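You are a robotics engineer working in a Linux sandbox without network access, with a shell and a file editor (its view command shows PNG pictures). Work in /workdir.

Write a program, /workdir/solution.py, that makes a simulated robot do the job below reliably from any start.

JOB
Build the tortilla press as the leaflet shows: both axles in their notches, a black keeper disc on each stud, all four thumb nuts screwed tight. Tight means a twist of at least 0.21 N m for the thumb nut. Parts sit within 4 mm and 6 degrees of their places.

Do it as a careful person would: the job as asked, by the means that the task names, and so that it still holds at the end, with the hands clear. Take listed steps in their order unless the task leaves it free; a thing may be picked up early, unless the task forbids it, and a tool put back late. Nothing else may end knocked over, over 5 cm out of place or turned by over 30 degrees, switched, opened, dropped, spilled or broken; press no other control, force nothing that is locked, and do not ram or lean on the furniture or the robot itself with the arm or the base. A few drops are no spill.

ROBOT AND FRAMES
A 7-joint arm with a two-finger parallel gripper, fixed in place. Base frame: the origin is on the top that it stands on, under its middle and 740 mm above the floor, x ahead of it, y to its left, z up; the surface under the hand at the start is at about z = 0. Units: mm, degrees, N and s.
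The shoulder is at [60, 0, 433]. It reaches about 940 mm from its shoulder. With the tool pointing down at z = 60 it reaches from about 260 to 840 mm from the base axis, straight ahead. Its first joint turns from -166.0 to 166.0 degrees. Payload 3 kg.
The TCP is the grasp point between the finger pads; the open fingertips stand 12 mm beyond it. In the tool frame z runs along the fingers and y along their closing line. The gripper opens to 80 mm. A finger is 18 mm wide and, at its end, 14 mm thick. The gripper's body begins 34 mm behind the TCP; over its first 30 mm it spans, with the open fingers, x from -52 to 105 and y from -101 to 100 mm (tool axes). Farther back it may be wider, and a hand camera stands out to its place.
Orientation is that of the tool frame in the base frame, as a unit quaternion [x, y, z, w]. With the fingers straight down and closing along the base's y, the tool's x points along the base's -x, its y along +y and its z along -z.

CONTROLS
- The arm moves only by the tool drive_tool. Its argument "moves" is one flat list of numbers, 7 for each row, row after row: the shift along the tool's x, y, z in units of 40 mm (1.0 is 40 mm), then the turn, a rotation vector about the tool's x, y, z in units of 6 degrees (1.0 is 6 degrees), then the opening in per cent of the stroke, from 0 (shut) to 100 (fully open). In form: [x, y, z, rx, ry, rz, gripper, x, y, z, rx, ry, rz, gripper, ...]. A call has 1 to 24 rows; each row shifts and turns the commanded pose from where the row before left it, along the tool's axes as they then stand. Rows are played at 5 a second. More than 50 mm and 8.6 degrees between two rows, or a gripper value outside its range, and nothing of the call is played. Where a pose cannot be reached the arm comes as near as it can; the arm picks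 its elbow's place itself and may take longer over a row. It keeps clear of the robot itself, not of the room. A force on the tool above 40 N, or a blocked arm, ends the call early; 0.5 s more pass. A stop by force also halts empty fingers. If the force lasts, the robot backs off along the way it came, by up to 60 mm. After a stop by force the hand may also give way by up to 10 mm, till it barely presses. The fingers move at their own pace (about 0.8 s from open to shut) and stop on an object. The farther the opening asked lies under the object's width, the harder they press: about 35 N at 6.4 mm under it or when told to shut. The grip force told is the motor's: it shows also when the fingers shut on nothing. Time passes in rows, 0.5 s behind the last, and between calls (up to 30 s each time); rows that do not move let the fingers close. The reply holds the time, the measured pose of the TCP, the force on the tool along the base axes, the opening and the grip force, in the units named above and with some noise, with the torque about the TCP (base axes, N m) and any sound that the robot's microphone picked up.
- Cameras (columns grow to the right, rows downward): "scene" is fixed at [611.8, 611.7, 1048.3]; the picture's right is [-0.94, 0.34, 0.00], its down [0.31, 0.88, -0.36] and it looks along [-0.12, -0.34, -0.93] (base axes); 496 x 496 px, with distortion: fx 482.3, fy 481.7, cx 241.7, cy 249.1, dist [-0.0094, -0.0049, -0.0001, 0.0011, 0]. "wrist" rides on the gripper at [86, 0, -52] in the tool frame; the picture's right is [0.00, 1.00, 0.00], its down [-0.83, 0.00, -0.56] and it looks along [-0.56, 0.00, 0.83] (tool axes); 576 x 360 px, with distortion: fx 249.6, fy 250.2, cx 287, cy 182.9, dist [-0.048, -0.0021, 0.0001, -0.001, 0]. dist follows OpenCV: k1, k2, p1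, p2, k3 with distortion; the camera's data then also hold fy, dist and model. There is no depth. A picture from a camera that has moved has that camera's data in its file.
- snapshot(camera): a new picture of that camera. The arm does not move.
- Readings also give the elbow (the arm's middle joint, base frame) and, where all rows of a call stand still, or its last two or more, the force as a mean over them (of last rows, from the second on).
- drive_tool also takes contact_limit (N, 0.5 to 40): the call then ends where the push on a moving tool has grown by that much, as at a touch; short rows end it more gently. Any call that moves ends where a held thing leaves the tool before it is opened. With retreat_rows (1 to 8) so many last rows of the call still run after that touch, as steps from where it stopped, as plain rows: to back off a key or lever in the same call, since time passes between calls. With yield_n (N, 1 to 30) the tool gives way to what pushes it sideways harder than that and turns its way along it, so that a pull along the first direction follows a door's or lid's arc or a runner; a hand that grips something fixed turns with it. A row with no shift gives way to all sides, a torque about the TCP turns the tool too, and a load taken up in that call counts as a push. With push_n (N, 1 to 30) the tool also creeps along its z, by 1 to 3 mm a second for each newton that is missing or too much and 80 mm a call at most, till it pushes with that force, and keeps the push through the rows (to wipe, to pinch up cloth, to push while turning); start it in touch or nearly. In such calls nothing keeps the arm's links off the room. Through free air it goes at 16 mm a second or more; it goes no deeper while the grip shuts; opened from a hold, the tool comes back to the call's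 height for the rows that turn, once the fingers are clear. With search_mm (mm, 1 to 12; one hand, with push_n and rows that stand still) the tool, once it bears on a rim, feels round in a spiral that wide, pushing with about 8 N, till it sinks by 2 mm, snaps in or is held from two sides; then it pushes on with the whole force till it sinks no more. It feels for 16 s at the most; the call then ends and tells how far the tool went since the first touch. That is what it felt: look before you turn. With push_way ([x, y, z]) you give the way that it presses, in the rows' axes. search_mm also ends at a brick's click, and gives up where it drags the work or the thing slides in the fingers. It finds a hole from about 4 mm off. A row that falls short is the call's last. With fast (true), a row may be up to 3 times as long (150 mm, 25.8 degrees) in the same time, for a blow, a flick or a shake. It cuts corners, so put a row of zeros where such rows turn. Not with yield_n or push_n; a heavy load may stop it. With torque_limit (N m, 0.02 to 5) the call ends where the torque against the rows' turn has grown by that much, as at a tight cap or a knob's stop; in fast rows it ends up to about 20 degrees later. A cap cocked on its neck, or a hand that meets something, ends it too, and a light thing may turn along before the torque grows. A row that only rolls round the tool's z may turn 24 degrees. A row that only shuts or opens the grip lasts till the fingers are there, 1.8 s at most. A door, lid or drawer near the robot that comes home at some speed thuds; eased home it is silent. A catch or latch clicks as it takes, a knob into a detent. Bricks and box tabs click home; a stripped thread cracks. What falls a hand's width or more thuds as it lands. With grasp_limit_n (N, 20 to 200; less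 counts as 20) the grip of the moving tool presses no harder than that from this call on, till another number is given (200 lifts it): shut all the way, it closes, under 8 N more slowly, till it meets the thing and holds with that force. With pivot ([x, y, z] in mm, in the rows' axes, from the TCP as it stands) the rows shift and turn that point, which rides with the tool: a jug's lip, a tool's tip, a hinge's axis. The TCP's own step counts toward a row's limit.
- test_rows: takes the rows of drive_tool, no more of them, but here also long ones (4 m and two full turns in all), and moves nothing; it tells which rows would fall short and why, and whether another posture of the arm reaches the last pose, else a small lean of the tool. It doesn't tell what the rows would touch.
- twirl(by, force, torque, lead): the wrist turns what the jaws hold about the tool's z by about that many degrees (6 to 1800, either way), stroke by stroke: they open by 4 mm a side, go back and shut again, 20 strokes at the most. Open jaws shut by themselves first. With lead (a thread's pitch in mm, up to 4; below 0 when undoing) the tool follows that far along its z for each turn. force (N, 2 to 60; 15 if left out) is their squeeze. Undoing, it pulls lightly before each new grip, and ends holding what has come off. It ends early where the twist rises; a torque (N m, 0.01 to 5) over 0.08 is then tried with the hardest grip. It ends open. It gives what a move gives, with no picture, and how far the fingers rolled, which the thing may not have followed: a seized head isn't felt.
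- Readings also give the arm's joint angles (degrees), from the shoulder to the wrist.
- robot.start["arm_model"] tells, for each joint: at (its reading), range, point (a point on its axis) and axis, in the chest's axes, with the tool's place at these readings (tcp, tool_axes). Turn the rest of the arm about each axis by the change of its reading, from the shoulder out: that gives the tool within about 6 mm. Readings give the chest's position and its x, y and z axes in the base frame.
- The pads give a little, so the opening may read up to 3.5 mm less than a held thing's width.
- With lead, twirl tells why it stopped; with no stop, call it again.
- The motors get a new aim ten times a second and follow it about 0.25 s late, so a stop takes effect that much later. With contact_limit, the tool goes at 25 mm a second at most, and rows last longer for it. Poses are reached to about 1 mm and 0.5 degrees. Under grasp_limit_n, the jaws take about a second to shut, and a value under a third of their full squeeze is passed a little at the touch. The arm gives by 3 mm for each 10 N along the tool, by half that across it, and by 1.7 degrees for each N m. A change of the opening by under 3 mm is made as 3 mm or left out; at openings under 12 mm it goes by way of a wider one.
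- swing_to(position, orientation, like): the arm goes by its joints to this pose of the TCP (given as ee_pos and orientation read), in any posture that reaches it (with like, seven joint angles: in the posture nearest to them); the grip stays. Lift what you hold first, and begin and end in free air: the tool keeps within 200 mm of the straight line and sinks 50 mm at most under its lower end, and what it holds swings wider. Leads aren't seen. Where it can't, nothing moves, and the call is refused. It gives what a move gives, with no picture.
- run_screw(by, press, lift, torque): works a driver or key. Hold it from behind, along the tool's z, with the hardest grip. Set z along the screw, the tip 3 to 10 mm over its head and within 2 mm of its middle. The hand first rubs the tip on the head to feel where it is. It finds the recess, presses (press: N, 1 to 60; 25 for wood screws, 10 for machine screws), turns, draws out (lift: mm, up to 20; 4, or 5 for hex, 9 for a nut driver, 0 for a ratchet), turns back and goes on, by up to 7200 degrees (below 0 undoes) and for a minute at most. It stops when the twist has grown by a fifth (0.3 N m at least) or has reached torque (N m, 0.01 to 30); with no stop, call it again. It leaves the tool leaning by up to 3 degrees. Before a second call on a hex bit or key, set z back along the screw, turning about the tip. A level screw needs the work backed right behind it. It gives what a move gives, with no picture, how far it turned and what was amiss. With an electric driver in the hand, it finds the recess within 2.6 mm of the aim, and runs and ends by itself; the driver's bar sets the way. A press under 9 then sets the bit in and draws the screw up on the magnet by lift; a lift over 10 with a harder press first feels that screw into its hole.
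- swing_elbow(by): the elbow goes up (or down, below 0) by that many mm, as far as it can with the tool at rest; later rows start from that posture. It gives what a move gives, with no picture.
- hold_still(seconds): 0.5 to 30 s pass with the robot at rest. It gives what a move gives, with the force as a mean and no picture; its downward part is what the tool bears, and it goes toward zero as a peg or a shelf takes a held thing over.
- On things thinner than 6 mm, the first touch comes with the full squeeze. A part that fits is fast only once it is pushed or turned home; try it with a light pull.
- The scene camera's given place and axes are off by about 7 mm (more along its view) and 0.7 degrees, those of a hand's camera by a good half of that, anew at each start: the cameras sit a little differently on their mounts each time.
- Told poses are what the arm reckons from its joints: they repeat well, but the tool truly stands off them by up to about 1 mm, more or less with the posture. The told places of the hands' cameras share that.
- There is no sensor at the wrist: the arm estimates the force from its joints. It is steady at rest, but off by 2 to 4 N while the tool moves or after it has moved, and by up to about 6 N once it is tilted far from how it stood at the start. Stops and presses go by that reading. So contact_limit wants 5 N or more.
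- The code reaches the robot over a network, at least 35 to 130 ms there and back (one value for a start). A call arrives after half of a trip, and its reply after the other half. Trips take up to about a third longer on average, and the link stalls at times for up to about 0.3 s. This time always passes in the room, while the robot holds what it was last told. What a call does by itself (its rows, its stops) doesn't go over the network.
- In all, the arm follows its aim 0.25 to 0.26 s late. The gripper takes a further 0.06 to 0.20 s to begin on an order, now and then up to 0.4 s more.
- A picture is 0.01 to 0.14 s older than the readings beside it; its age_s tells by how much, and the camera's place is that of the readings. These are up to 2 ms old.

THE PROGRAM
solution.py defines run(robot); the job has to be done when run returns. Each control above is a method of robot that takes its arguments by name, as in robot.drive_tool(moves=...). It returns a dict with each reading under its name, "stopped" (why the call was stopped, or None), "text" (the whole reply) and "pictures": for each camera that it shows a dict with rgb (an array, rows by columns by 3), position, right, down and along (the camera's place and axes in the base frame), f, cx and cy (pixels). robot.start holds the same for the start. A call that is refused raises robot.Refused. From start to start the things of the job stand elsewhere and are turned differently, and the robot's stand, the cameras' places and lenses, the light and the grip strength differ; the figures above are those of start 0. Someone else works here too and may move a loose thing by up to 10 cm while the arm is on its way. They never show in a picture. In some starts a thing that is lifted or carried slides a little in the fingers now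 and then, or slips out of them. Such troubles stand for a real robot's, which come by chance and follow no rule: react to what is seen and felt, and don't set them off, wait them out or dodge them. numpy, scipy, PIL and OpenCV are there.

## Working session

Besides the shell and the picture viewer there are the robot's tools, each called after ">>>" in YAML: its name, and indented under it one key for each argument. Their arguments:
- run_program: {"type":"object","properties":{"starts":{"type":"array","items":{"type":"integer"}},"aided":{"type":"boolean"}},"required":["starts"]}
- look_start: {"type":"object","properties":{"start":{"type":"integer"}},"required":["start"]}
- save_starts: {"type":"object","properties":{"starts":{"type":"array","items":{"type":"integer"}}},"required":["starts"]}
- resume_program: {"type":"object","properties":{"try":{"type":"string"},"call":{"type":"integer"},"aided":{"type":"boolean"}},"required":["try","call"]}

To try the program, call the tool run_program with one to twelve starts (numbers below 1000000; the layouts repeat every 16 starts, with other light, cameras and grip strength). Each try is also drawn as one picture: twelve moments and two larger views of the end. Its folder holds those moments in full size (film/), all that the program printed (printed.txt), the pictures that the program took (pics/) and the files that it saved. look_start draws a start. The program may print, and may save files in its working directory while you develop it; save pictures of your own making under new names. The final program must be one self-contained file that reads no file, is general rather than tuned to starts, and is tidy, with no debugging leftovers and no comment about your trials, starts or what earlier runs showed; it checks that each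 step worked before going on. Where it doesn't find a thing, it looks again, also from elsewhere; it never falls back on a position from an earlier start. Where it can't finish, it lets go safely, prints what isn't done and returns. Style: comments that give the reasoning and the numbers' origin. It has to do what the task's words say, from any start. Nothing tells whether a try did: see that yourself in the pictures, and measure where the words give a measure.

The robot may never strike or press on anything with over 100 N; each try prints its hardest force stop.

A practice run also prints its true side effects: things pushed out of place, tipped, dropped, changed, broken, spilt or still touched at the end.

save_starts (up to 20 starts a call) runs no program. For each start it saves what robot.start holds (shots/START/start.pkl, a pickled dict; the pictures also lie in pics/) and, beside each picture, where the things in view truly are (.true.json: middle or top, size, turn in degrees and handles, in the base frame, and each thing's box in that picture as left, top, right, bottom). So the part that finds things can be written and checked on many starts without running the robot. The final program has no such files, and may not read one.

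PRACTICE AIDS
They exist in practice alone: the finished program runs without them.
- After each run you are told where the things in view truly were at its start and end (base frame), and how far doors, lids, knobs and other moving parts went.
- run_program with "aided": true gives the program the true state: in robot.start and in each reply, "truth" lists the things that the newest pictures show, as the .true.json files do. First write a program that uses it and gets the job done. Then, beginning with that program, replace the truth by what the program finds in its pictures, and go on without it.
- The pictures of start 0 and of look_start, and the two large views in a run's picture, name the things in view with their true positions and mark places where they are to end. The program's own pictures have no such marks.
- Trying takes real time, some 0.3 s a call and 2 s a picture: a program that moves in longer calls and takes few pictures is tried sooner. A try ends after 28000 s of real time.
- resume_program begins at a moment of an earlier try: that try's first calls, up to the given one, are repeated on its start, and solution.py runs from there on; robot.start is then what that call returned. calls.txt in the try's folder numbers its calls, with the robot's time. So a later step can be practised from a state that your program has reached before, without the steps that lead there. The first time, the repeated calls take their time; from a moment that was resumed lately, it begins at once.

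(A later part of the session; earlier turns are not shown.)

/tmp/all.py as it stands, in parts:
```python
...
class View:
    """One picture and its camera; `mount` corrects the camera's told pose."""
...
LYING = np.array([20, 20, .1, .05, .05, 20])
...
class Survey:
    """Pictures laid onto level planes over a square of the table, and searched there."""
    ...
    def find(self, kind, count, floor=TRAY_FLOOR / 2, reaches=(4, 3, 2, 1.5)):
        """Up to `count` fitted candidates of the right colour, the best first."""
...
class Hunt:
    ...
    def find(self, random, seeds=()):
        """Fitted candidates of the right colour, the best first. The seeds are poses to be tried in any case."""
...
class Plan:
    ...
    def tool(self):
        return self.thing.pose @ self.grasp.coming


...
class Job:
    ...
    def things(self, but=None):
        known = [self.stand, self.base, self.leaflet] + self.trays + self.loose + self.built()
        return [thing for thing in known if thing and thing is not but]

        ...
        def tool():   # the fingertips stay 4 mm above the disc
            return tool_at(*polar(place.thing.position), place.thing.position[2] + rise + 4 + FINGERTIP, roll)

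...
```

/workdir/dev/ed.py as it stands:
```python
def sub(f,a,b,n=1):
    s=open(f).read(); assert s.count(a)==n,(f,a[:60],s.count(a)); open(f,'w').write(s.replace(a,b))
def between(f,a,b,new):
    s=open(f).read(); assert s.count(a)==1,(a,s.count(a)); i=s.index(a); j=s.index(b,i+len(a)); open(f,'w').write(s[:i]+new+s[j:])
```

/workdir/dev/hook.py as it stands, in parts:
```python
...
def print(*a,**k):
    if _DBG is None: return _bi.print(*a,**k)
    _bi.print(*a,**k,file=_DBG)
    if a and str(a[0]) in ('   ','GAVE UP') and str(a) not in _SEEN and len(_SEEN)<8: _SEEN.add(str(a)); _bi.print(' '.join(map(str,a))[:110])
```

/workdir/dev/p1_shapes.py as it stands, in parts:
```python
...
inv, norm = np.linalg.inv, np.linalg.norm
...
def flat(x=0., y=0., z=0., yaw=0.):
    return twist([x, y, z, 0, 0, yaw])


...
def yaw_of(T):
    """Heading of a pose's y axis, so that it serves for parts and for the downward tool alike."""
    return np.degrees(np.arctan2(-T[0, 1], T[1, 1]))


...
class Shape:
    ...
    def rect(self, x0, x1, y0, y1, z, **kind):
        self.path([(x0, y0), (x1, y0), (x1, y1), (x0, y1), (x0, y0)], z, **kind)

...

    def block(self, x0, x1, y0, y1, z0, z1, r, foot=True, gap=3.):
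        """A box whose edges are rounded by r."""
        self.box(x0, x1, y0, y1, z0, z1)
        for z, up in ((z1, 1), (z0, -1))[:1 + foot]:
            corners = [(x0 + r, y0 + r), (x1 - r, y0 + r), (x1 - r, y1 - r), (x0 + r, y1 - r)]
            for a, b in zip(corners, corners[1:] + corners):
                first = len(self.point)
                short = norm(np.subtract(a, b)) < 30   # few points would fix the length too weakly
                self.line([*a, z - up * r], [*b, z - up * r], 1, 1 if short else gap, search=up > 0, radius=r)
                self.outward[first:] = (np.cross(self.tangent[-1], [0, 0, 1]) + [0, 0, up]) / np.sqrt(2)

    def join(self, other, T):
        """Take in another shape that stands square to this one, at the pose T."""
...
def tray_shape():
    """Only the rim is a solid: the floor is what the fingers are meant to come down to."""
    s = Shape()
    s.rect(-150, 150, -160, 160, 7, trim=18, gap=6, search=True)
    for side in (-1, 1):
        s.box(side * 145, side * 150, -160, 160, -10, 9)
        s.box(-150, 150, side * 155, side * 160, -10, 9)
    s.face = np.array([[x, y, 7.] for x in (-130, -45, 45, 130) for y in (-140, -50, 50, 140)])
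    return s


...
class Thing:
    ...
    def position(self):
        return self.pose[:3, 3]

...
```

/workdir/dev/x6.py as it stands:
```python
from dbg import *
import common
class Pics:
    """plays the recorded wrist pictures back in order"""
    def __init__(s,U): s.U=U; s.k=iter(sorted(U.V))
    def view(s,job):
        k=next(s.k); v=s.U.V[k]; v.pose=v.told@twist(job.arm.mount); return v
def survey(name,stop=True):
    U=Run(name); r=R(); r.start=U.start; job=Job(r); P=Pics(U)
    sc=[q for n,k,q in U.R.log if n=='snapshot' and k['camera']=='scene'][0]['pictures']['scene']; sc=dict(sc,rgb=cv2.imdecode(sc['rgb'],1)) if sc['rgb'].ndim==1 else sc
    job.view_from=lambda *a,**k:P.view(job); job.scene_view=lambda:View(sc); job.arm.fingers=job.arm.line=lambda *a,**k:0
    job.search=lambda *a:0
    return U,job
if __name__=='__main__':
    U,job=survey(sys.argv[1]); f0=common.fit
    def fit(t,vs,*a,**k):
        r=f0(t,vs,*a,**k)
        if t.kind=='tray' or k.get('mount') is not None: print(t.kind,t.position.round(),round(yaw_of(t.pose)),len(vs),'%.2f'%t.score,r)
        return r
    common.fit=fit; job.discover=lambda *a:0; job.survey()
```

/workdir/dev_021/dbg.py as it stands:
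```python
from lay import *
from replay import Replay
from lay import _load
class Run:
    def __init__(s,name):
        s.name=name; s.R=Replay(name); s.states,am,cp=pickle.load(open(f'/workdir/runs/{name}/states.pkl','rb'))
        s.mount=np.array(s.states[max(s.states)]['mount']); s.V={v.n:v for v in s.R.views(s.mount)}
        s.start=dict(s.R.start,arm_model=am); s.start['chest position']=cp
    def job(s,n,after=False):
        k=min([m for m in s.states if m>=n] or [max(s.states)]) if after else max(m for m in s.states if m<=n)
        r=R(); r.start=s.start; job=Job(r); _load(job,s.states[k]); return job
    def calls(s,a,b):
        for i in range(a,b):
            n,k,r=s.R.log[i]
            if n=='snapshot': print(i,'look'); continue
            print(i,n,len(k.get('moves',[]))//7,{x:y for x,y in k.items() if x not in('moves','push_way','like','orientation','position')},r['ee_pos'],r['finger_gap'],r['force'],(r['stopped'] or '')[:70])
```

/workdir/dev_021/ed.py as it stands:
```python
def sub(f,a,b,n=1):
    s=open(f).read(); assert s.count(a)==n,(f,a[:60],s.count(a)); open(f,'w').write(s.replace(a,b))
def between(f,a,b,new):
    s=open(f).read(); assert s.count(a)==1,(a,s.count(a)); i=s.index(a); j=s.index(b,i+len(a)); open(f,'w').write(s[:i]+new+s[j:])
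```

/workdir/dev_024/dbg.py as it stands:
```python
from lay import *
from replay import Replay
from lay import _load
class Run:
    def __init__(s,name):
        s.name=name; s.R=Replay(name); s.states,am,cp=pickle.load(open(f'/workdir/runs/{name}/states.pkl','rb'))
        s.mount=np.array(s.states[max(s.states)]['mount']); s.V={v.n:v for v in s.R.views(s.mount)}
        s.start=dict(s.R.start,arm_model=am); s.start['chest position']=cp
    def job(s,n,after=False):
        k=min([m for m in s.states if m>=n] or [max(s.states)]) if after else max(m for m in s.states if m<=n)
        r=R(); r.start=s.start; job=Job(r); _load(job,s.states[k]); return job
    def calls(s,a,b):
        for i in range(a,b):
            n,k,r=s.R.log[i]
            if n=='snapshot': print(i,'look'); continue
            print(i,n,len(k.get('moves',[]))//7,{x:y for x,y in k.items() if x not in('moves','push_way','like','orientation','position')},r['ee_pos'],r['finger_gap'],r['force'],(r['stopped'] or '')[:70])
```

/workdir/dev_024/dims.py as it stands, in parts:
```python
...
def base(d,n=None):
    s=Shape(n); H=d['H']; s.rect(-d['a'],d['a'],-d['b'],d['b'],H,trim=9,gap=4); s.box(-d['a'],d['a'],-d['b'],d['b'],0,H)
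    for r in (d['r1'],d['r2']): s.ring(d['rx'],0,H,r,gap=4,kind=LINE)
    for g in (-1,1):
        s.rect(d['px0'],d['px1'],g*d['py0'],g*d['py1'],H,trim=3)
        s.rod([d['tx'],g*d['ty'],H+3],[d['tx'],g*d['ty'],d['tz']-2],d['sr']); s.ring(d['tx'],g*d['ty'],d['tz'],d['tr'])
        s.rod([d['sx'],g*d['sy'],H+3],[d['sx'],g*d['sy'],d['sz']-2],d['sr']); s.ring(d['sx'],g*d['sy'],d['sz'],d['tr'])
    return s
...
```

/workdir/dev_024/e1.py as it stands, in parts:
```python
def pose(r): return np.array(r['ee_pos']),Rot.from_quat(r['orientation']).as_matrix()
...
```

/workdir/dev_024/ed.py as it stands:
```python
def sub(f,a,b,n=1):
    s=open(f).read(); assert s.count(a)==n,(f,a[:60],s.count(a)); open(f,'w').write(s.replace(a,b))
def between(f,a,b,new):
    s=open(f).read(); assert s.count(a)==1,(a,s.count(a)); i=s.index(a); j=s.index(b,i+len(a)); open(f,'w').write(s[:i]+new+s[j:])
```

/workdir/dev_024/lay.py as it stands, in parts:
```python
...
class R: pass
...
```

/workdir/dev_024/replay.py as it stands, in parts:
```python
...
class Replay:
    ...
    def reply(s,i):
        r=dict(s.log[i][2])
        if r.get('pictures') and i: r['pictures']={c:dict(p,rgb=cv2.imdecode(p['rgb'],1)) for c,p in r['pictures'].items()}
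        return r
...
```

View /tmp/a.png

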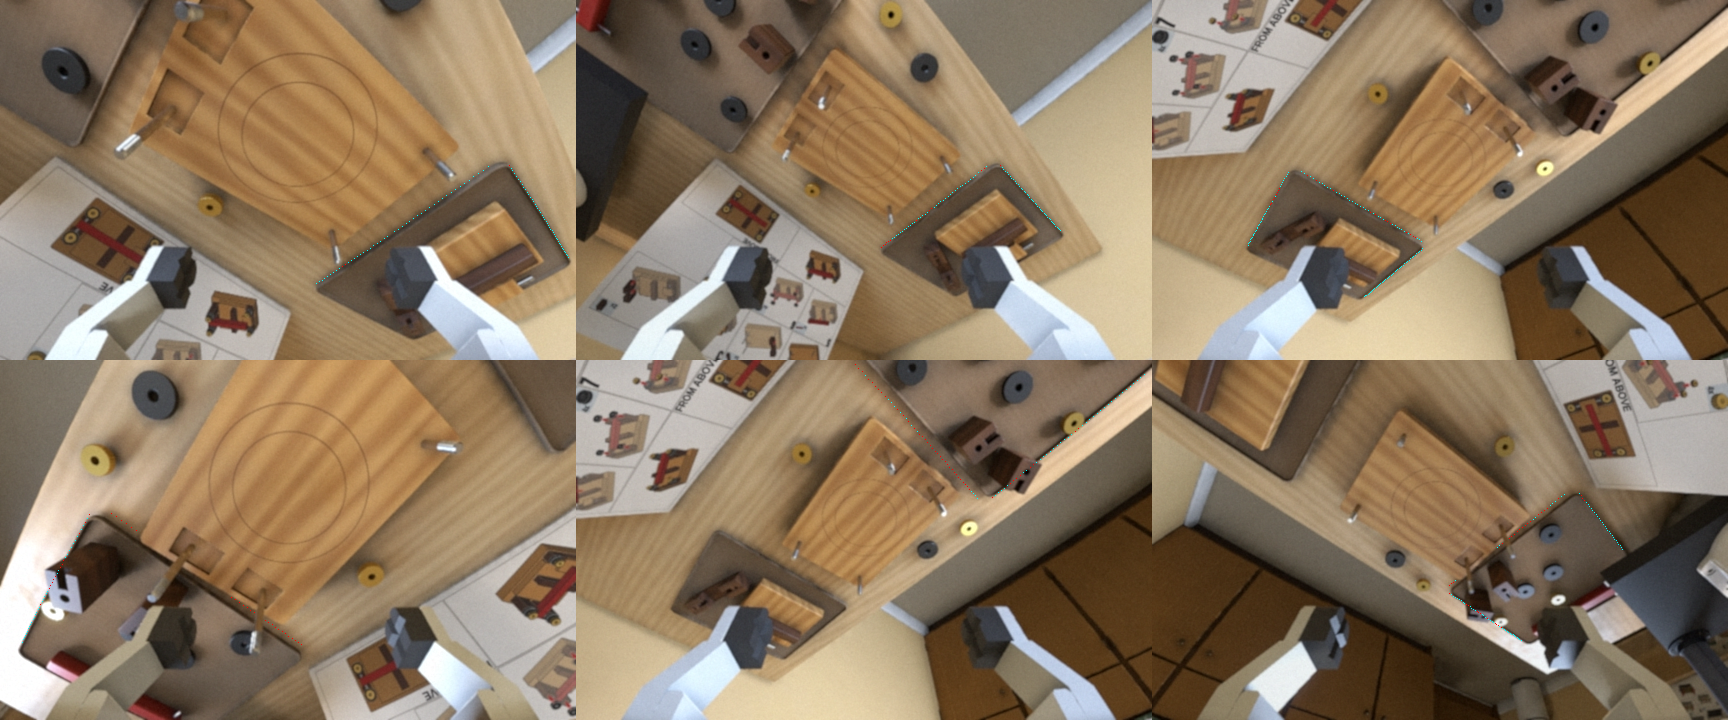

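```bash
cd /workdir/dev; python - <<'E'
from ed import *
f='p1_shapes.py'
sub(f,"    def block(self, x0, x1, y0, y1, z0, z1, r, foot=True, gap=3.):","    def block(self, x0, x1, y0, y1, z0, z1, r, foot=True, gap=3., trim=1.):")
sub(f,"[*b, z - up * r], 1, 1 if short else gap,","[*b, z - up * r], trim, 1 if short else gap,")
sub(f,"    s.rect(-150, 150, -160, 160, 7, trim=18, gap=6, search=True)\n","    s.block(-150, 150, -160, 160, 0, 9, 3, gap=6, trim=15)\n    s.boxes = s.boxes[:0]\n")
E
cat > x8.py <<'E'
from x6 import *
for name in sys.argv[1:]:
    U,job=survey(name); ks=sorted(U.V); J=U.job(min(U.states)); n0=min(U.states)
    job.base,job.leaflet=J.base,J.leaflet; job.arm.mount=U.mount
    zs=[U.V[k].tool[2,3] for k in ks]; i0=max(i for i in range(14) if zs[i]<260 and ks[i]<n0 and abs(zs[i]-190)<30 and norm(U.V[ks[i]].tool[:2,3]-J.base.position[:2])<200 and i<12 and all(z>170 for z in zs[:i]) and sum(abs(z-300)<8 for z in zs[:i])==0)
    views=[U.V[k] for k in ks[:i0+1]]; near=[U.V[k] for k in ks[i0+1:i0+5]]; c=job.base.position
    S=Survey(views,c[:2]-600,c[:2]+600,job.things()); out=[]
    for t in S.find('tray',5,0.,(6,4,3,2,1.5))[:3]:
        p=t.position.copy(); s=t.score; vs=[v for v in near if norm(v.tool[:2,3]-p[:2])<250]
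        t.pose=flat(*p[:2],0,yaw_of(t.pose)); fit(t,vs,LYING,job.things(),(8,5,3,2,1.5)); out.append('%.2f>%.2f d%.0f'%(s,t.score,norm(t.position-p)))
    print(name[4:],len(views),' | '.join(out),end='  ##  ',flush=True)
E
export OMP_NUM_THREADS=1 OPENBLAS_NUM_THREADS=1; cd ../runs; A=$(ls -d 025_* 024_*|tr '\n' ' '); B=$(ls -d 021_* 023_*|tr '\n' ' '); cd ../dev; (python x8.py $A > /tmp/f1a.txt 2>&1 & python x8.py $B > /tmp/f1b.txt 2>&1; wait); cat /tmp/f1a.txt /tmp/f1b.txt
```

```text
start48 8 0.97>0.89 d1 | 0.78>0.91 d1 | 0.57>0.55 d5  ##  start49 8 0.93>0.88 d2 | 0.71>0.82 d3 | 0.59>0.64 d3  ##  start50 9 0.96>0.00 d1 | 0.83>0.93 d1 | 0.66>0.42 d8  ##  start51 8 0.96>0.00 d1 | 0.82>0.89 d4 | 0.78>0.48 d4  ##  start55 8 0.87>0.86 d2 | 0.77>0.83 d1 | 0.52>0.51 d14  ##  start56 8 0.87>0.82 d2 | 0.81>0.91 d1 | 0.55>0.00 d1  ##  start57 8 0.87>0.00 d1 | 0.82>0.44 d3 | 0.80>0.81 d1  ##  start58 8 0.91>0.82 d1 | 0.89>0.88 d5 | 0.59>0.57 d9  ##  start59 8 0.92>0.87 d1 | 0.84>0.78 d1 | 0.60>0.45 d7  ##  start33 8 0.96>0.82 d2 | 0.80>0.89 d3 | 0.61>0.47 d6  ##  start34 8 0.97>0.91 d1 | 0.85>0.91 d1 | 0.63>0.67 d3  ##  start36 8 0.83>0.87 d1 | 0.77>0.84 d1 | 0.57>0.36 d4  ##  bash:  9672 Killed                     python x8.py $B > /tmp/f1b.txt 2>&1
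bash:  9671 Killed                     python x8.py $A > /tmp/f1a.txt 2>&1
```

```bash
cd /workdir/dev; python - <<'E'
from ed import *
sub('dbg.py',"s.V={v.n:v for v in s.R.views(s.mount)}","s.V=Lazy(s.R,s.mount)")
sub('dbg.py',"class Run:","""class Lazy:
    def __init__(s,R,mount):
        s.R,s.mount,s.idx,s.c=R,mount,{},{}; last=R.start
        for i,(n,k,r) in enumerate(R.log):
            if isinstance(r,dict) and 'finger_gap' in r: last=r
            if n=='snapshot' and k['camera']=='wrist': s.idx[i]=last
    def __iter__(s): return iter(s.idx)
    def __contains__(s,i): return i in s.idx
    def items(s): return ((i,s[i]) for i in s.idx)
    def __getitem__(s,i):
        if i not in s.c:
            v=s.c[i]=View(s.R.reply(i)['pictures']['wrist'],s.mount,s.idx[i].get('finger_gap',80)); v.n=i; v.last=s.idx[i]
        return s.c[i]
class Run:""")
E
cat > x8.py <<'E'
from x6 import *
import gc
for name in sys.argv[1:]:
    U=Run(name); ks=sorted(U.V)[:20]; job=U.job(min(U.states)); job.trays=[]; job.loose=[]
    if name=='025_start65': job.base.pose=job.base.pose@flat(yaw=180)
    zs=[U.V[k].tool[2,3] for k in ks]; i0=[i for i,z in enumerate(zs) if z<270][3]
    views=[U.V[k] for k in ks[:i0+1]]; near=[U.V[k] for k in ks[i0+1:i0+7] if U.V[k].tool[2,3]>280]; c=job.base.position
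    S=Survey(views,c[:2]-600,c[:2]+600,job.things()); out=[]
    for t in S.find('tray',5,0.,(6,4,3,2,1.5)):
        if t.score<.4 or not all(norm(t.position - o.position) > 200 + 80 * (o.kind == "tray") for o in job.trays + [job.base]): continue
        p=t.position.copy(); s=t.score; vs=[v for v in near if norm(v.tool[:2,3]-p[:2])<250][:2]
        t.pose=flat(*p[:2],0,yaw_of(t.pose)); fit(t,vs,LYING,job.things(),(8,5,3,2,1.5)); out.append('%.2f>%.2f'%(s,t.score)+('' if s>.7 and t.score>.7 else str(p[:2].round()))); job.trays.append(t)
    print(name[9:],' '.join(out),end=' | ',flush=True); del U,S,views,near,job; gc.collect()
E
export OMP_NUM_THREADS=1 OPENBLAS_NUM_THREADS=1; cd ../runs; A=$(ls -d 025_* 024_*|tr '\n' ' '); B=$(ls -d 021_* 023_* 020_*|tr '\n' ' '); cd ../dev; (python x8.py $A > /tmp/f1a.txt 2>&1 & python x8.py $B > /tmp/f1b.txt 2>&1; wait); cat /tmp/f1a.txt /tmp/f1b.txt
```

```text
48 0.97>0.89 0.78>0.91 | 49 0.93>0.88 0.71>0.82 | 50 0.96>0.91 0.83>0.93 0.66>0.42[294. -48.] | 51 0.96>0.85 0.82>0.89 0.78>0.48[289.  -3.] | 55 0.87>0.86 0.77>0.83 | 56 0.87>0.82 0.81>0.91 0.55>0.00[292. -48.] | 57 0.87>0.80 0.82>0.44[288. -50.] 0.80>0.81 | 58 0.91>0.82 0.89>0.88 | 59 0.92>0.87 0.84>0.78 | 60 0.88>0.77 0.85>0.87 | 61 0.86>0.75 0.76>0.80 | 63 0.97>0.83 0.89>0.79 | 64 0.96>0.81 0.80>0.86 | 65 0.97>0.64[839. 378.] 0.92>0.77 0.66>0.44[289.  51.] | 66 0.98>0.91 0.82>0.82 | 68 0.89>0.81 0.81>0.90 | 69 0.91>0.73 0.81>0.84 | 70 0.91>0.88 0.80>0.83 0.70>0.39[290.  -1.] | 71 0.79>0.72 0.76>0.79 | 72 0.90>0.83 0.83>0.87 0.59>0.00[293. -47.] | 74 0.88>0.70 0.87>0.63[855. 367.] | 76 0.90>0.81 0.84>0.84 | 77 0.86>0.74 0.61>0.71[131. 315.] | 78 0.83>0.93 0.83>0.86 | 16 0.93>0.77 0.72>0.82 | 19 0.94>0.75 0.87>0.90 0.74>0.39[289.  -4.] | 20 0.84>0.89 0.82>0.91 | 22 0.92>0.79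 0.79>0.79 0.55>0.00[294. -53.] | 23 0.85>0.70[ 388. -740.] 0.80>0.84 | 24 0.90>0.86 0.82>0.85 | 25 0.90>0.68[221. 275.] 0.85>0.75 | 26 0.86>0.87 0.84>0.88 | 27 0.88>0.81 0.84>0.80 | 28 0.90>0.69[800. 321.] 0.90>0.84 | 29 0.88>0.77 0.76>0.82 | 30 0.86>0.91 0.83>0.92 | 33 0.96>0.82 0.80>0.89 | 34 0.97>0.91 0.85>0.91 | 36 0.83>0.87 0.77>0.84 | 37 0.83>0.77 0.78>0.87 | 38 0.94>0.76 0.76>0.79 0.66>0.00[301.  10.] | 39 0.80>0.64[ 387. -740.] 0.78>0.89 | 42 0.98>0.87 0.90>0.93 | 43 0.87>0.66[170. 375.] 0.85>0.80 | 44 0.84>0.72 0.84>0.86 | 45 0.88>0.87 0.79>0.85 | 46 0.87>0.88 0.83>0.96 | 47 0.97>0.78 0.65>0.38[291. -48.] 0.58>0.85[230. 275.] | 33 0.96>0.87 0.84>0.80 | 36 0.82>0.88 0.79>0.84 | 37 0.89>0.75 0.78>0.86 | 38 0.94>0.77 0.78>0.81 0.64>0.34[301.  10.] | 46 0.88>0.94 0.87>0.91 | 
```

```bash
cd /workdir/dev; wc -l p1_shapes.py p2_vision.py p3_arm.py p4_job.py p5_pick.py e4.py e8.py hook.py build.py; cat p3_arm.py
```

```text
   368 p1_shapes.py
   422 p2_vision.py
   347 p3_arm.py
   403 p4_job.py
   607 p5_pick.py
    13 e4.py
    44 e8.py
    43 hook.py
     7 build.py
  2254 total
# ------------------------------------------------------------------------------ reach and room

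SHOULDER = np.array([60., 0., 433.])
FINGERTIP = 12.   # beyond the TCP
SAFE_Z = 340.     # the fingers pass over the leaflet, the tallest thing here
STEEP = -.45      # the tool's z has to point down more than this, 63 degrees from the vertical
LOOSE_TOP = 75.   # no loose part stands higher, so a way above this is safe from those that were moved


def polar(position):
    """Distance and direction of a place from the first joint's axis."""
    x, y = position[:2] - SHOULDER[:2]
    return np.hypot(x, y), np.degrees(np.arctan2(y, x))


def roll_of(tool):
    """The tool's heading against the arm's. The last joint allows about -119 to 209 degrees."""
    upright = twist(np.r_[0, 0, 0, -lean_of(tool)]) @ tool
    return wrap(yaw_of(upright) - polar(tool[:3, 3])[1] - 45) + 45


def lean_of(tool):
    """The rotation vector that takes straight down to the tool's z."""
    axis = np.cross([0, 0, -1.], tool[:3, 2])
    return axis / (norm(axis) + 1e-12) * tilt_of(tool)


def tool_at(radius, direction, z, roll, *lean):
    turned = twist([0, 0, 0, *(lean or (0, 0, 0))]) @ flat(yaw=direction + roll) @ DOWN
    return pose_of(np.r_[SHOULDER[:2], z] + radius * heading(direction), turned[:3, :3])


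def coordinates(tool):
    """The reverse of tool_at()."""
    return np.array([*polar(tool[:3, 3]), tool[2, 3], roll_of(tool), *lean_of(tool)])


class Kinematics:
    def __init__(self, start):
        model, chest = start["arm_model"], np.array(start["chest position"])
        self.at, self.range = np.array(model["at"]), np.array(model["range"])
        self.point, self.axis = np.array(model["point"]) + chest, np.array(model["axis"])
        self.axis /= norm(self.axis, axis=1)[:, None]
        axes = Rotation.from_matrix(np.transpose(model["tool_axes"])).as_matrix()
        self.tool = pose_of(model["tcp"] + chest, axes)

    def forward(self, joints):
        """The tool's pose, and a point on and the direction of each joint's axis."""
        turns = Rotation.from_rotvec(self.axis * np.radians(joints - self.at)[:, None]).as_matrix()
        T, points, axes = np.eye(4), [], []
        for point, axis, turn in zip(self.point, self.axis, turns):
            points.append(apply(T, point))
            axes.append(T[:3, :3] @ axis)
            T = T @ pose_of(point - turn @ point, turn)
        return T @ self.tool, np.array(points), np.array(axes)

    def solve(self, tool):
        """Joint angles for a pose, with the elbow up and room left at every joint; else None."""
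        radius, direction = polar(tool[:3, 3])
        joints = np.array([direction, radius / 9 - 10, 0, np.clip(215 - radius / 5, 60, 160), 0, 25, -roll_of(tool)])
        free = np.array([0, 1, 3, 4, 5, 6])  # the third joint stays at zero, which keeps the elbow up
        for _ in range(25):
            T, points, axes = self.forward(joints)
            turn = Rotation.from_matrix(tool[:3, :3] @ T[:3, :3].T).as_rotvec()
            miss = np.r_[tool[:3, 3] - T[:3, 3], 300 * turn]
            if norm(miss) < .3:
                inside = (joints > self.range[:, 0] + [3, 3, 3, 32, 3, 5, 10]).all()
                return joints if inside and (joints < self.range[:, 1] - [3, 3, 3, 1, 3, 5, 10]).all() else None
            J = np.vstack([np.cross(axes, T[:3, 3] - points).T, 300 * axes.T])[:, free]
            step = np.linalg.solve(J.T @ J + 30 * np.eye(6), J.T @ miss)
            joints[free] += np.degrees(step) / max(1, abs(step).max() / .4)
        return None


def hand_boxes(gap):
    """The hand in the tool frame: the robot's description, refined by touching it on a stud."""
    s = Shape()
    for side in (-1, 1):
        s.box(-9, 9, side * gap / 2, side * (gap / 2 + 14), -8, FINGERTIP)
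        s.box(-10.5, 10.5, side * (gap / 2 + 8), side * (gap / 2 + 26), -34, -8)
    s.box(-21, 21, -101, 101, -60, -34)    # the body, which grows thicker upward
    s.box(-24, 24, -103, 103, -90, -60)
    s.box(-32, 32, -104, 104, -105, -90)
    s.box(-52, -20, -20, 20, -85, -43)     # the block on its back
    for x0, x1, z in ((86, 105, -48), (76, 86, -53), (66, 76, -59), (20, 66, -68)):
        s.box(x0, x1, -18, 18, -100, z)    # the slanting camera and its bracket
    s.box(-52, 52, -104, 104, -145, -105)  # the wrist
    s.box(-52, 52, -52, 52, -260, -145)
    return s.boxes


class Body:
    """The hand at one opening, with what it carries, for telling how near it comes to things."""

    # The leaflet's and the stand's models are the least exact.
    MARGIN = {"leaflet": 3., "stand": 4.}

    def __init__(self, gap, load=None, grip=None):
        self.boxes = hand_boxes(gap)
        self.points = box_edges(self.boxes)
        self.hull = self.points[self.points[:, 2] <= -34]   # all but the fingers has to stay off the table
        self.load = None if load is None else (load.shape.boxes, grip)
        if load is not None:
            carried = apply(grip, box_edges(load.shape.boxes))
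            self.points, self.hull = np.r_[self.points, carried], np.r_[self.hull, carried]

    def clearance(self, tool, things, enough=30.):
        """Two boxes are nearest at an edge of one or a corner of the other, so both are tried."""
        points, back = apply(tool, self.points), inv(tool)
        low, high = points.min(0) - enough, points.max(0) + enough
        least = min(enough, apply(tool, self.hull)[:, 2].min() - TRAY_FLOOR)
        for thing in things:
            corners = thing.corners().reshape(-1, 3)
            a, b = corners.min(0), corners.max(0)
            if (a > high).any() or (b < low).any():
                continue
            corners = apply(back, corners)
            gaps = [box_distance(corners, self.boxes)]
            if self.load:
                gaps.append(box_distance(apply(inv(self.load[1]), corners), self.load[0]))
            near = points[((points > a - enough) & (points < b + enough)).all(1)]
            if len(near):
                gaps.append(thing.distance(near))
            least = min(least, np.concatenate(gaps).min() - self.MARGIN.get(thing.kind, 0))
        return least


@functools.lru_cache(None)
def body_at(gap):
    return Body(gap)


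# -------------------------------------------------------------------------------------- the arm

class Trouble(Exception):
    """A step went wrong; the text says how."""


class Boxed(Trouble):
    """The hand is boxed in."""


class Moved(Trouble):
    """A part is not where it should be; `where` is the place to start looking."""

    def __init__(self, text, where):
        super().__init__(text)
        self.where = where


class Fell(Moved):
    """The same for a part that may have tipped over."""


class Arm:
    def __init__(self, robot):
        self.robot, self.kinematics = robot, Kinematics(robot.start)
        self.mount = np.zeros(6)
        self.biases = [View(robot.start["pictures"]["wrist"]).tool[:3, 3] - robot.start["ee_pos"]]
        self.note(robot.start)
        self.opening = self.gap
        self.held = None   # the thing in the fingers
        self.grip = None   # and its pose in the tool frame
        self.squared = None   # that pose as it was planned
        self.drops = 0

    def note(self, reply):
        self.pose = pose_of(reply["ee_pos"] + np.median(self.biases, 0),
                            Rotation.from_quat(reply["orientation"]).as_matrix())
        self.gap, self.reply = reply["finger_gap"], reply
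        return reply["stopped"]

    def look(self):
        """A wrist picture. Its camera's place tells the tool's pose more finely than the readings do."""
        view = View(self.robot.snapshot(camera="wrist")["pictures"]["wrist"], self.mount, self.gap)
        self.biases.append(view.tool[:3, 3] - self.reply["ee_pos"])
        self.pose = view.tool
        if self.held:
            self.held.pose = self.pose @ self.grip
        return view

    def body(self):
        return Body(self.gap if self.held else self.opening, self.held, self.grip)

    def rows(self, poses, start):
        steps = [untwist(inv(a) @ b) / [40, 40, 40, 6, 6, 6] for a, b in zip([start] + poses, poses)]
        return [float(x) for step in steps for x in (*step, min(100, self.opening / .8))]

    def play(self, poses, **options):
        """Drive through the poses, a row each. Returns why the arm stopped early, or None."""
        start = self.pose
        for first in range(0, len(poses), 24):
            part = poses[first:first + 24]
            stopped = self.note(self.robot.drive_tool(moves=self.rows(part, start), **options))
            if stopped: print('  stop', stopped[:100], self.gap) if 'grew' not in stopped and 'sank' not in stopped else 0  #D
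            if stopped and "left the tool" in stopped:   # give the fingers time to shut on nothing
                self.note(self.robot.hold_still(seconds=.6))
            if self.held and self.gap < 8:
                thing, self.held, self.drops = self.held, None, self.drops + 1
                way = np.array([start] + part)   # the arm notices some two rows late
                row = max(0, norm(way[:, :3, 3] - self.pose[:3, 3], axis=1).argmin() - 2)
                raise Fell(f"the {thing.kind} slipped out of the fingers", apply(way[row] @ self.grip, middle_of(thing.shape)))
            if stopped:
                return stopped
            start = part[-1]
        return None

    def line(self, goal, step=30., rest=0, **options):
        way = untwist(inv(self.pose) @ goal)
        count = int(max(norm(way[:3]) / step, norm(way[3:]) / 6)) + 1
        return self.play([self.pose @ twist(way * (k + 1) / count) for k in range(count)] + [goal] * rest, **options)

    def settle(self, goal, points=np.zeros((1, 3)), within=.4):
        """Friction leaves the arm up to 1 mm off; nudge it till these tool points are nearer than that."""
        for _ in range(5):
            miss = apply(self.pose, points) - apply(goal, points)
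            if norm(miss[:, :2], axis=1).max() < within and abs(miss[:, 2]).max() < 2 * within:
                break
            stopped = self.line(self.pose @ twist(.7 * untwist(inv(self.pose) @ goal)), 4, contact_limit=12)
            if stopped:
                return stopped
        return None

    def fingers(self, opening, **options):
        self.opening = opening
        self.note(self.robot.drive_tool(moves=self.rows([self.pose] * 2, self.pose), **options))

    def reaches(self, tool, things=()):
        """Whether the joints allow the pose, with the wrist and the forearm clear of tall things."""
        joints = self.kinematics.solve(tool) if tool[2, 2] < STEEP and -105 <= roll_of(tool) <= 195 else None
        if joints is None:
            return False
        elbow, wrist = self.kinematics.forward(joints)[1][[3, 4]]
        forearm = np.linspace(wrist, elbow, 6)
        return all(thing.distance(forearm).min() > 90 for thing in things if thing.kind in ("leaflet", "base"))

    def within_reach(self, tool):
        """The pose, shifted toward the middle of the arm's range as far as it has to be."""
        radius, direction = polar(tool[:3, 3])
        for shift in np.arange(0, 400, 12):
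            moved = flat(*np.sign(520 - radius) * shift * heading(direction)) @ tool
            joints = self.kinematics.solve(moved)
            if joints is not None and joints[3] < 170:   # folded further, the arm may swing its elbow round
                return moved
        return tool

    def sweep(self, a, b, step=36):
        """Poses from a to b round the robot, so that the last joint never has to pass its stop."""
        ends = np.array([coordinates(a), coordinates(b)])
        change = ends[1] - ends[0]
        length = norm([change[0], np.radians(change[1]) * ends[:, 0].max(), change[2]])
        turn = norm([change[1] + change[3], *change[4:]])
        count = int(max(length / step, turn / 7)) + 1
        return [tool_at(*v) for v in np.linspace(*ends, count + 1)[1:]]

    def shaft(self, end, height, body, things, wanted):
        """Poses from an end of a way up to the height, with a step aside first if something overhangs."""
        wanted = min(wanted, body.clearance(end, things) - 1)
        asides = [np.zeros(3)] + [d * heading(a) for d in (30, 60, 90) for a in range(0, 360, 45)]
        for aside in asides:
            beside = flat(*aside) @ end
            top = self.within_reach(raised(beside, height - end[2, 3]))
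            poses = [end] + (self.sweep(end, beside, 15) if aside.any() else []) + self.sweep(beside, top)
            fine = self.sweep(end, beside, 10) + self.sweep(beside, top, 15)
            if all(body.clearance(T, things) >= wanted for T in fine) and all(self.reaches(T) for T in poses[1:]):
                return poses
        return None

    def route(self, goal, things):
        """The lowest way up, across and down that keeps well clear of everything."""
        body, lowest = self.body(), max(self.pose[2, 3], goal[2, 3])
        if norm((goal - self.pose)[:2, 3]) > 30:
            lowest = max(lowest, *(T[2, 3] + LOOSE_TOP - apply(T, body.points)[:, 2].min() for T in (self.pose, goal)))
        for wanted in (25, 12, 4):
            for height in np.r_[lowest, np.arange(lowest + 20, 420, 25)]:
                rise, fall = (self.shaft(end, height, body, things, wanted) for end in (self.pose, goal))
                if not rise or not fall:
                    break
                across = self.sweep(rise[-1], fall[-1])
                if (all(body.clearance(T, things) >= wanted for T in across)
                        and all(self.reaches(T, things) for T in across)):
                    return rise[1:] + across + fall[-2::-1] + [goal]
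        return self.winding_route(goal, body, things)

    def winding_route(self, goal, body, things):
        """Where no plain way is clear, two trees of short steps grow from the ends till they meet."""
        scale = np.array([1, 8, 1, 2, 3, 3, 3])   # about the mm by which the hand's rim moves for each unit
        ends = np.array([coordinates(self.pose), coordinates(goal)])
        tight = np.array([body.clearance(T, things) for T in (self.pose, goal)]) - 1
        low, high = ends.min(0) - [60, 12, 0, 40, 20, 20, 0], ends.max(0) + [120, 12, 0, 40, 20, 20, 0]
        low[2], high[2] = high[2], max(high[2], SAFE_Z + 80)

        def free(v):   # more room is asked for, the farther from the ends
            away, tool = norm((v - ends) * scale, axis=1), tool_at(*v)
            return (body.clearance(tool, things) >= min(12, *(tight + away / 12))
                    and (away.min() < 30 or self.reaches(tool, things)))

        def steps(a, b):
            return list(np.linspace(a, b, int(norm((b - a) * scale) / 14) + 2)[1:])

        def grow(tree, target):
            """A tree is a list of ways from its root. Returns the way that gets nearest the target."""
            way = tree[norm((np.array([way[-1] for way in tree]) - target) * scale, axis=1).argmin()]
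            for v in itertools.takewhile(free, steps(way[-1], target)):
                way = way + [v]
                tree.append(way)
            return way

        trees, random = [[[end]] for end in ends], np.random.default_rng(0)
        for k in range(400):
            first = grow(trees[k % 2], random.uniform(low, high))
            second = grow(trees[1 - k % 2], first[-1])
            if np.allclose(first[-1], second[-1]):
                way = second + first[-2::-1] if k % 2 else first + second[-2::-1]
                for i in list(range(1, len(way) - 1)) * 2:   # the arm would cut sharp corners anyhow
                    if free((way[i - 1] + way[i + 1]) / 2):
                        way[i] = (way[i - 1] + way[i + 1]) / 2
                print('  winding', k, len(way))  #D
                return [tool_at(*v) for v in way[1:]] + [goal]
        raise Boxed("there is no clear way for the arm")

    def untangle(self, things):
        """The arm's own choice of posture drifts toward the joints' stops; swing it back, high up."""
        top = self.within_reach(raised(self.pose, max(0, SAFE_Z + 40 - self.pose[2, 3])))
        self.play(self.route(top, things))
        joints = self.kinematics.solve(top)
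        if joints is not None and self.pose[2, 3] > SAFE_Z:
            with contextlib.suppress(self.robot.Refused):   # nothing has moved then
                self.note(self.robot.swing_to(position=top[:3, 3].tolist(), like=joints.tolist(),
                                              orientation=Rotation.from_matrix(top[:3, :3]).as_quat().tolist()))
            print('  untangled', np.round(self.reply['joint angles']).tolist())  #D

    def travel(self, goal, things):
        for attempt in range(3):
            if attempt == 2 or abs(self.reply["joint angles"][2]) > (70 if self.held else 35):
                self.untangle(things)
            try:
                stopped = self.play(self.route(goal, things))
            except Boxed:   # by the models the hand touches something already, so no way counts as clear
                stopped = self.line(self.within_reach(raised(self.pose, 40)), 6, contact_limit=15)
            miss = untwist(inv(self.pose) @ goal)
            if norm(miss[:3]) < 5 and norm(miss[3:]) < 2:
                return
            if stopped and "force" in stopped:
                break
        raise Trouble(f"the arm did not get there ({stopped})")
```

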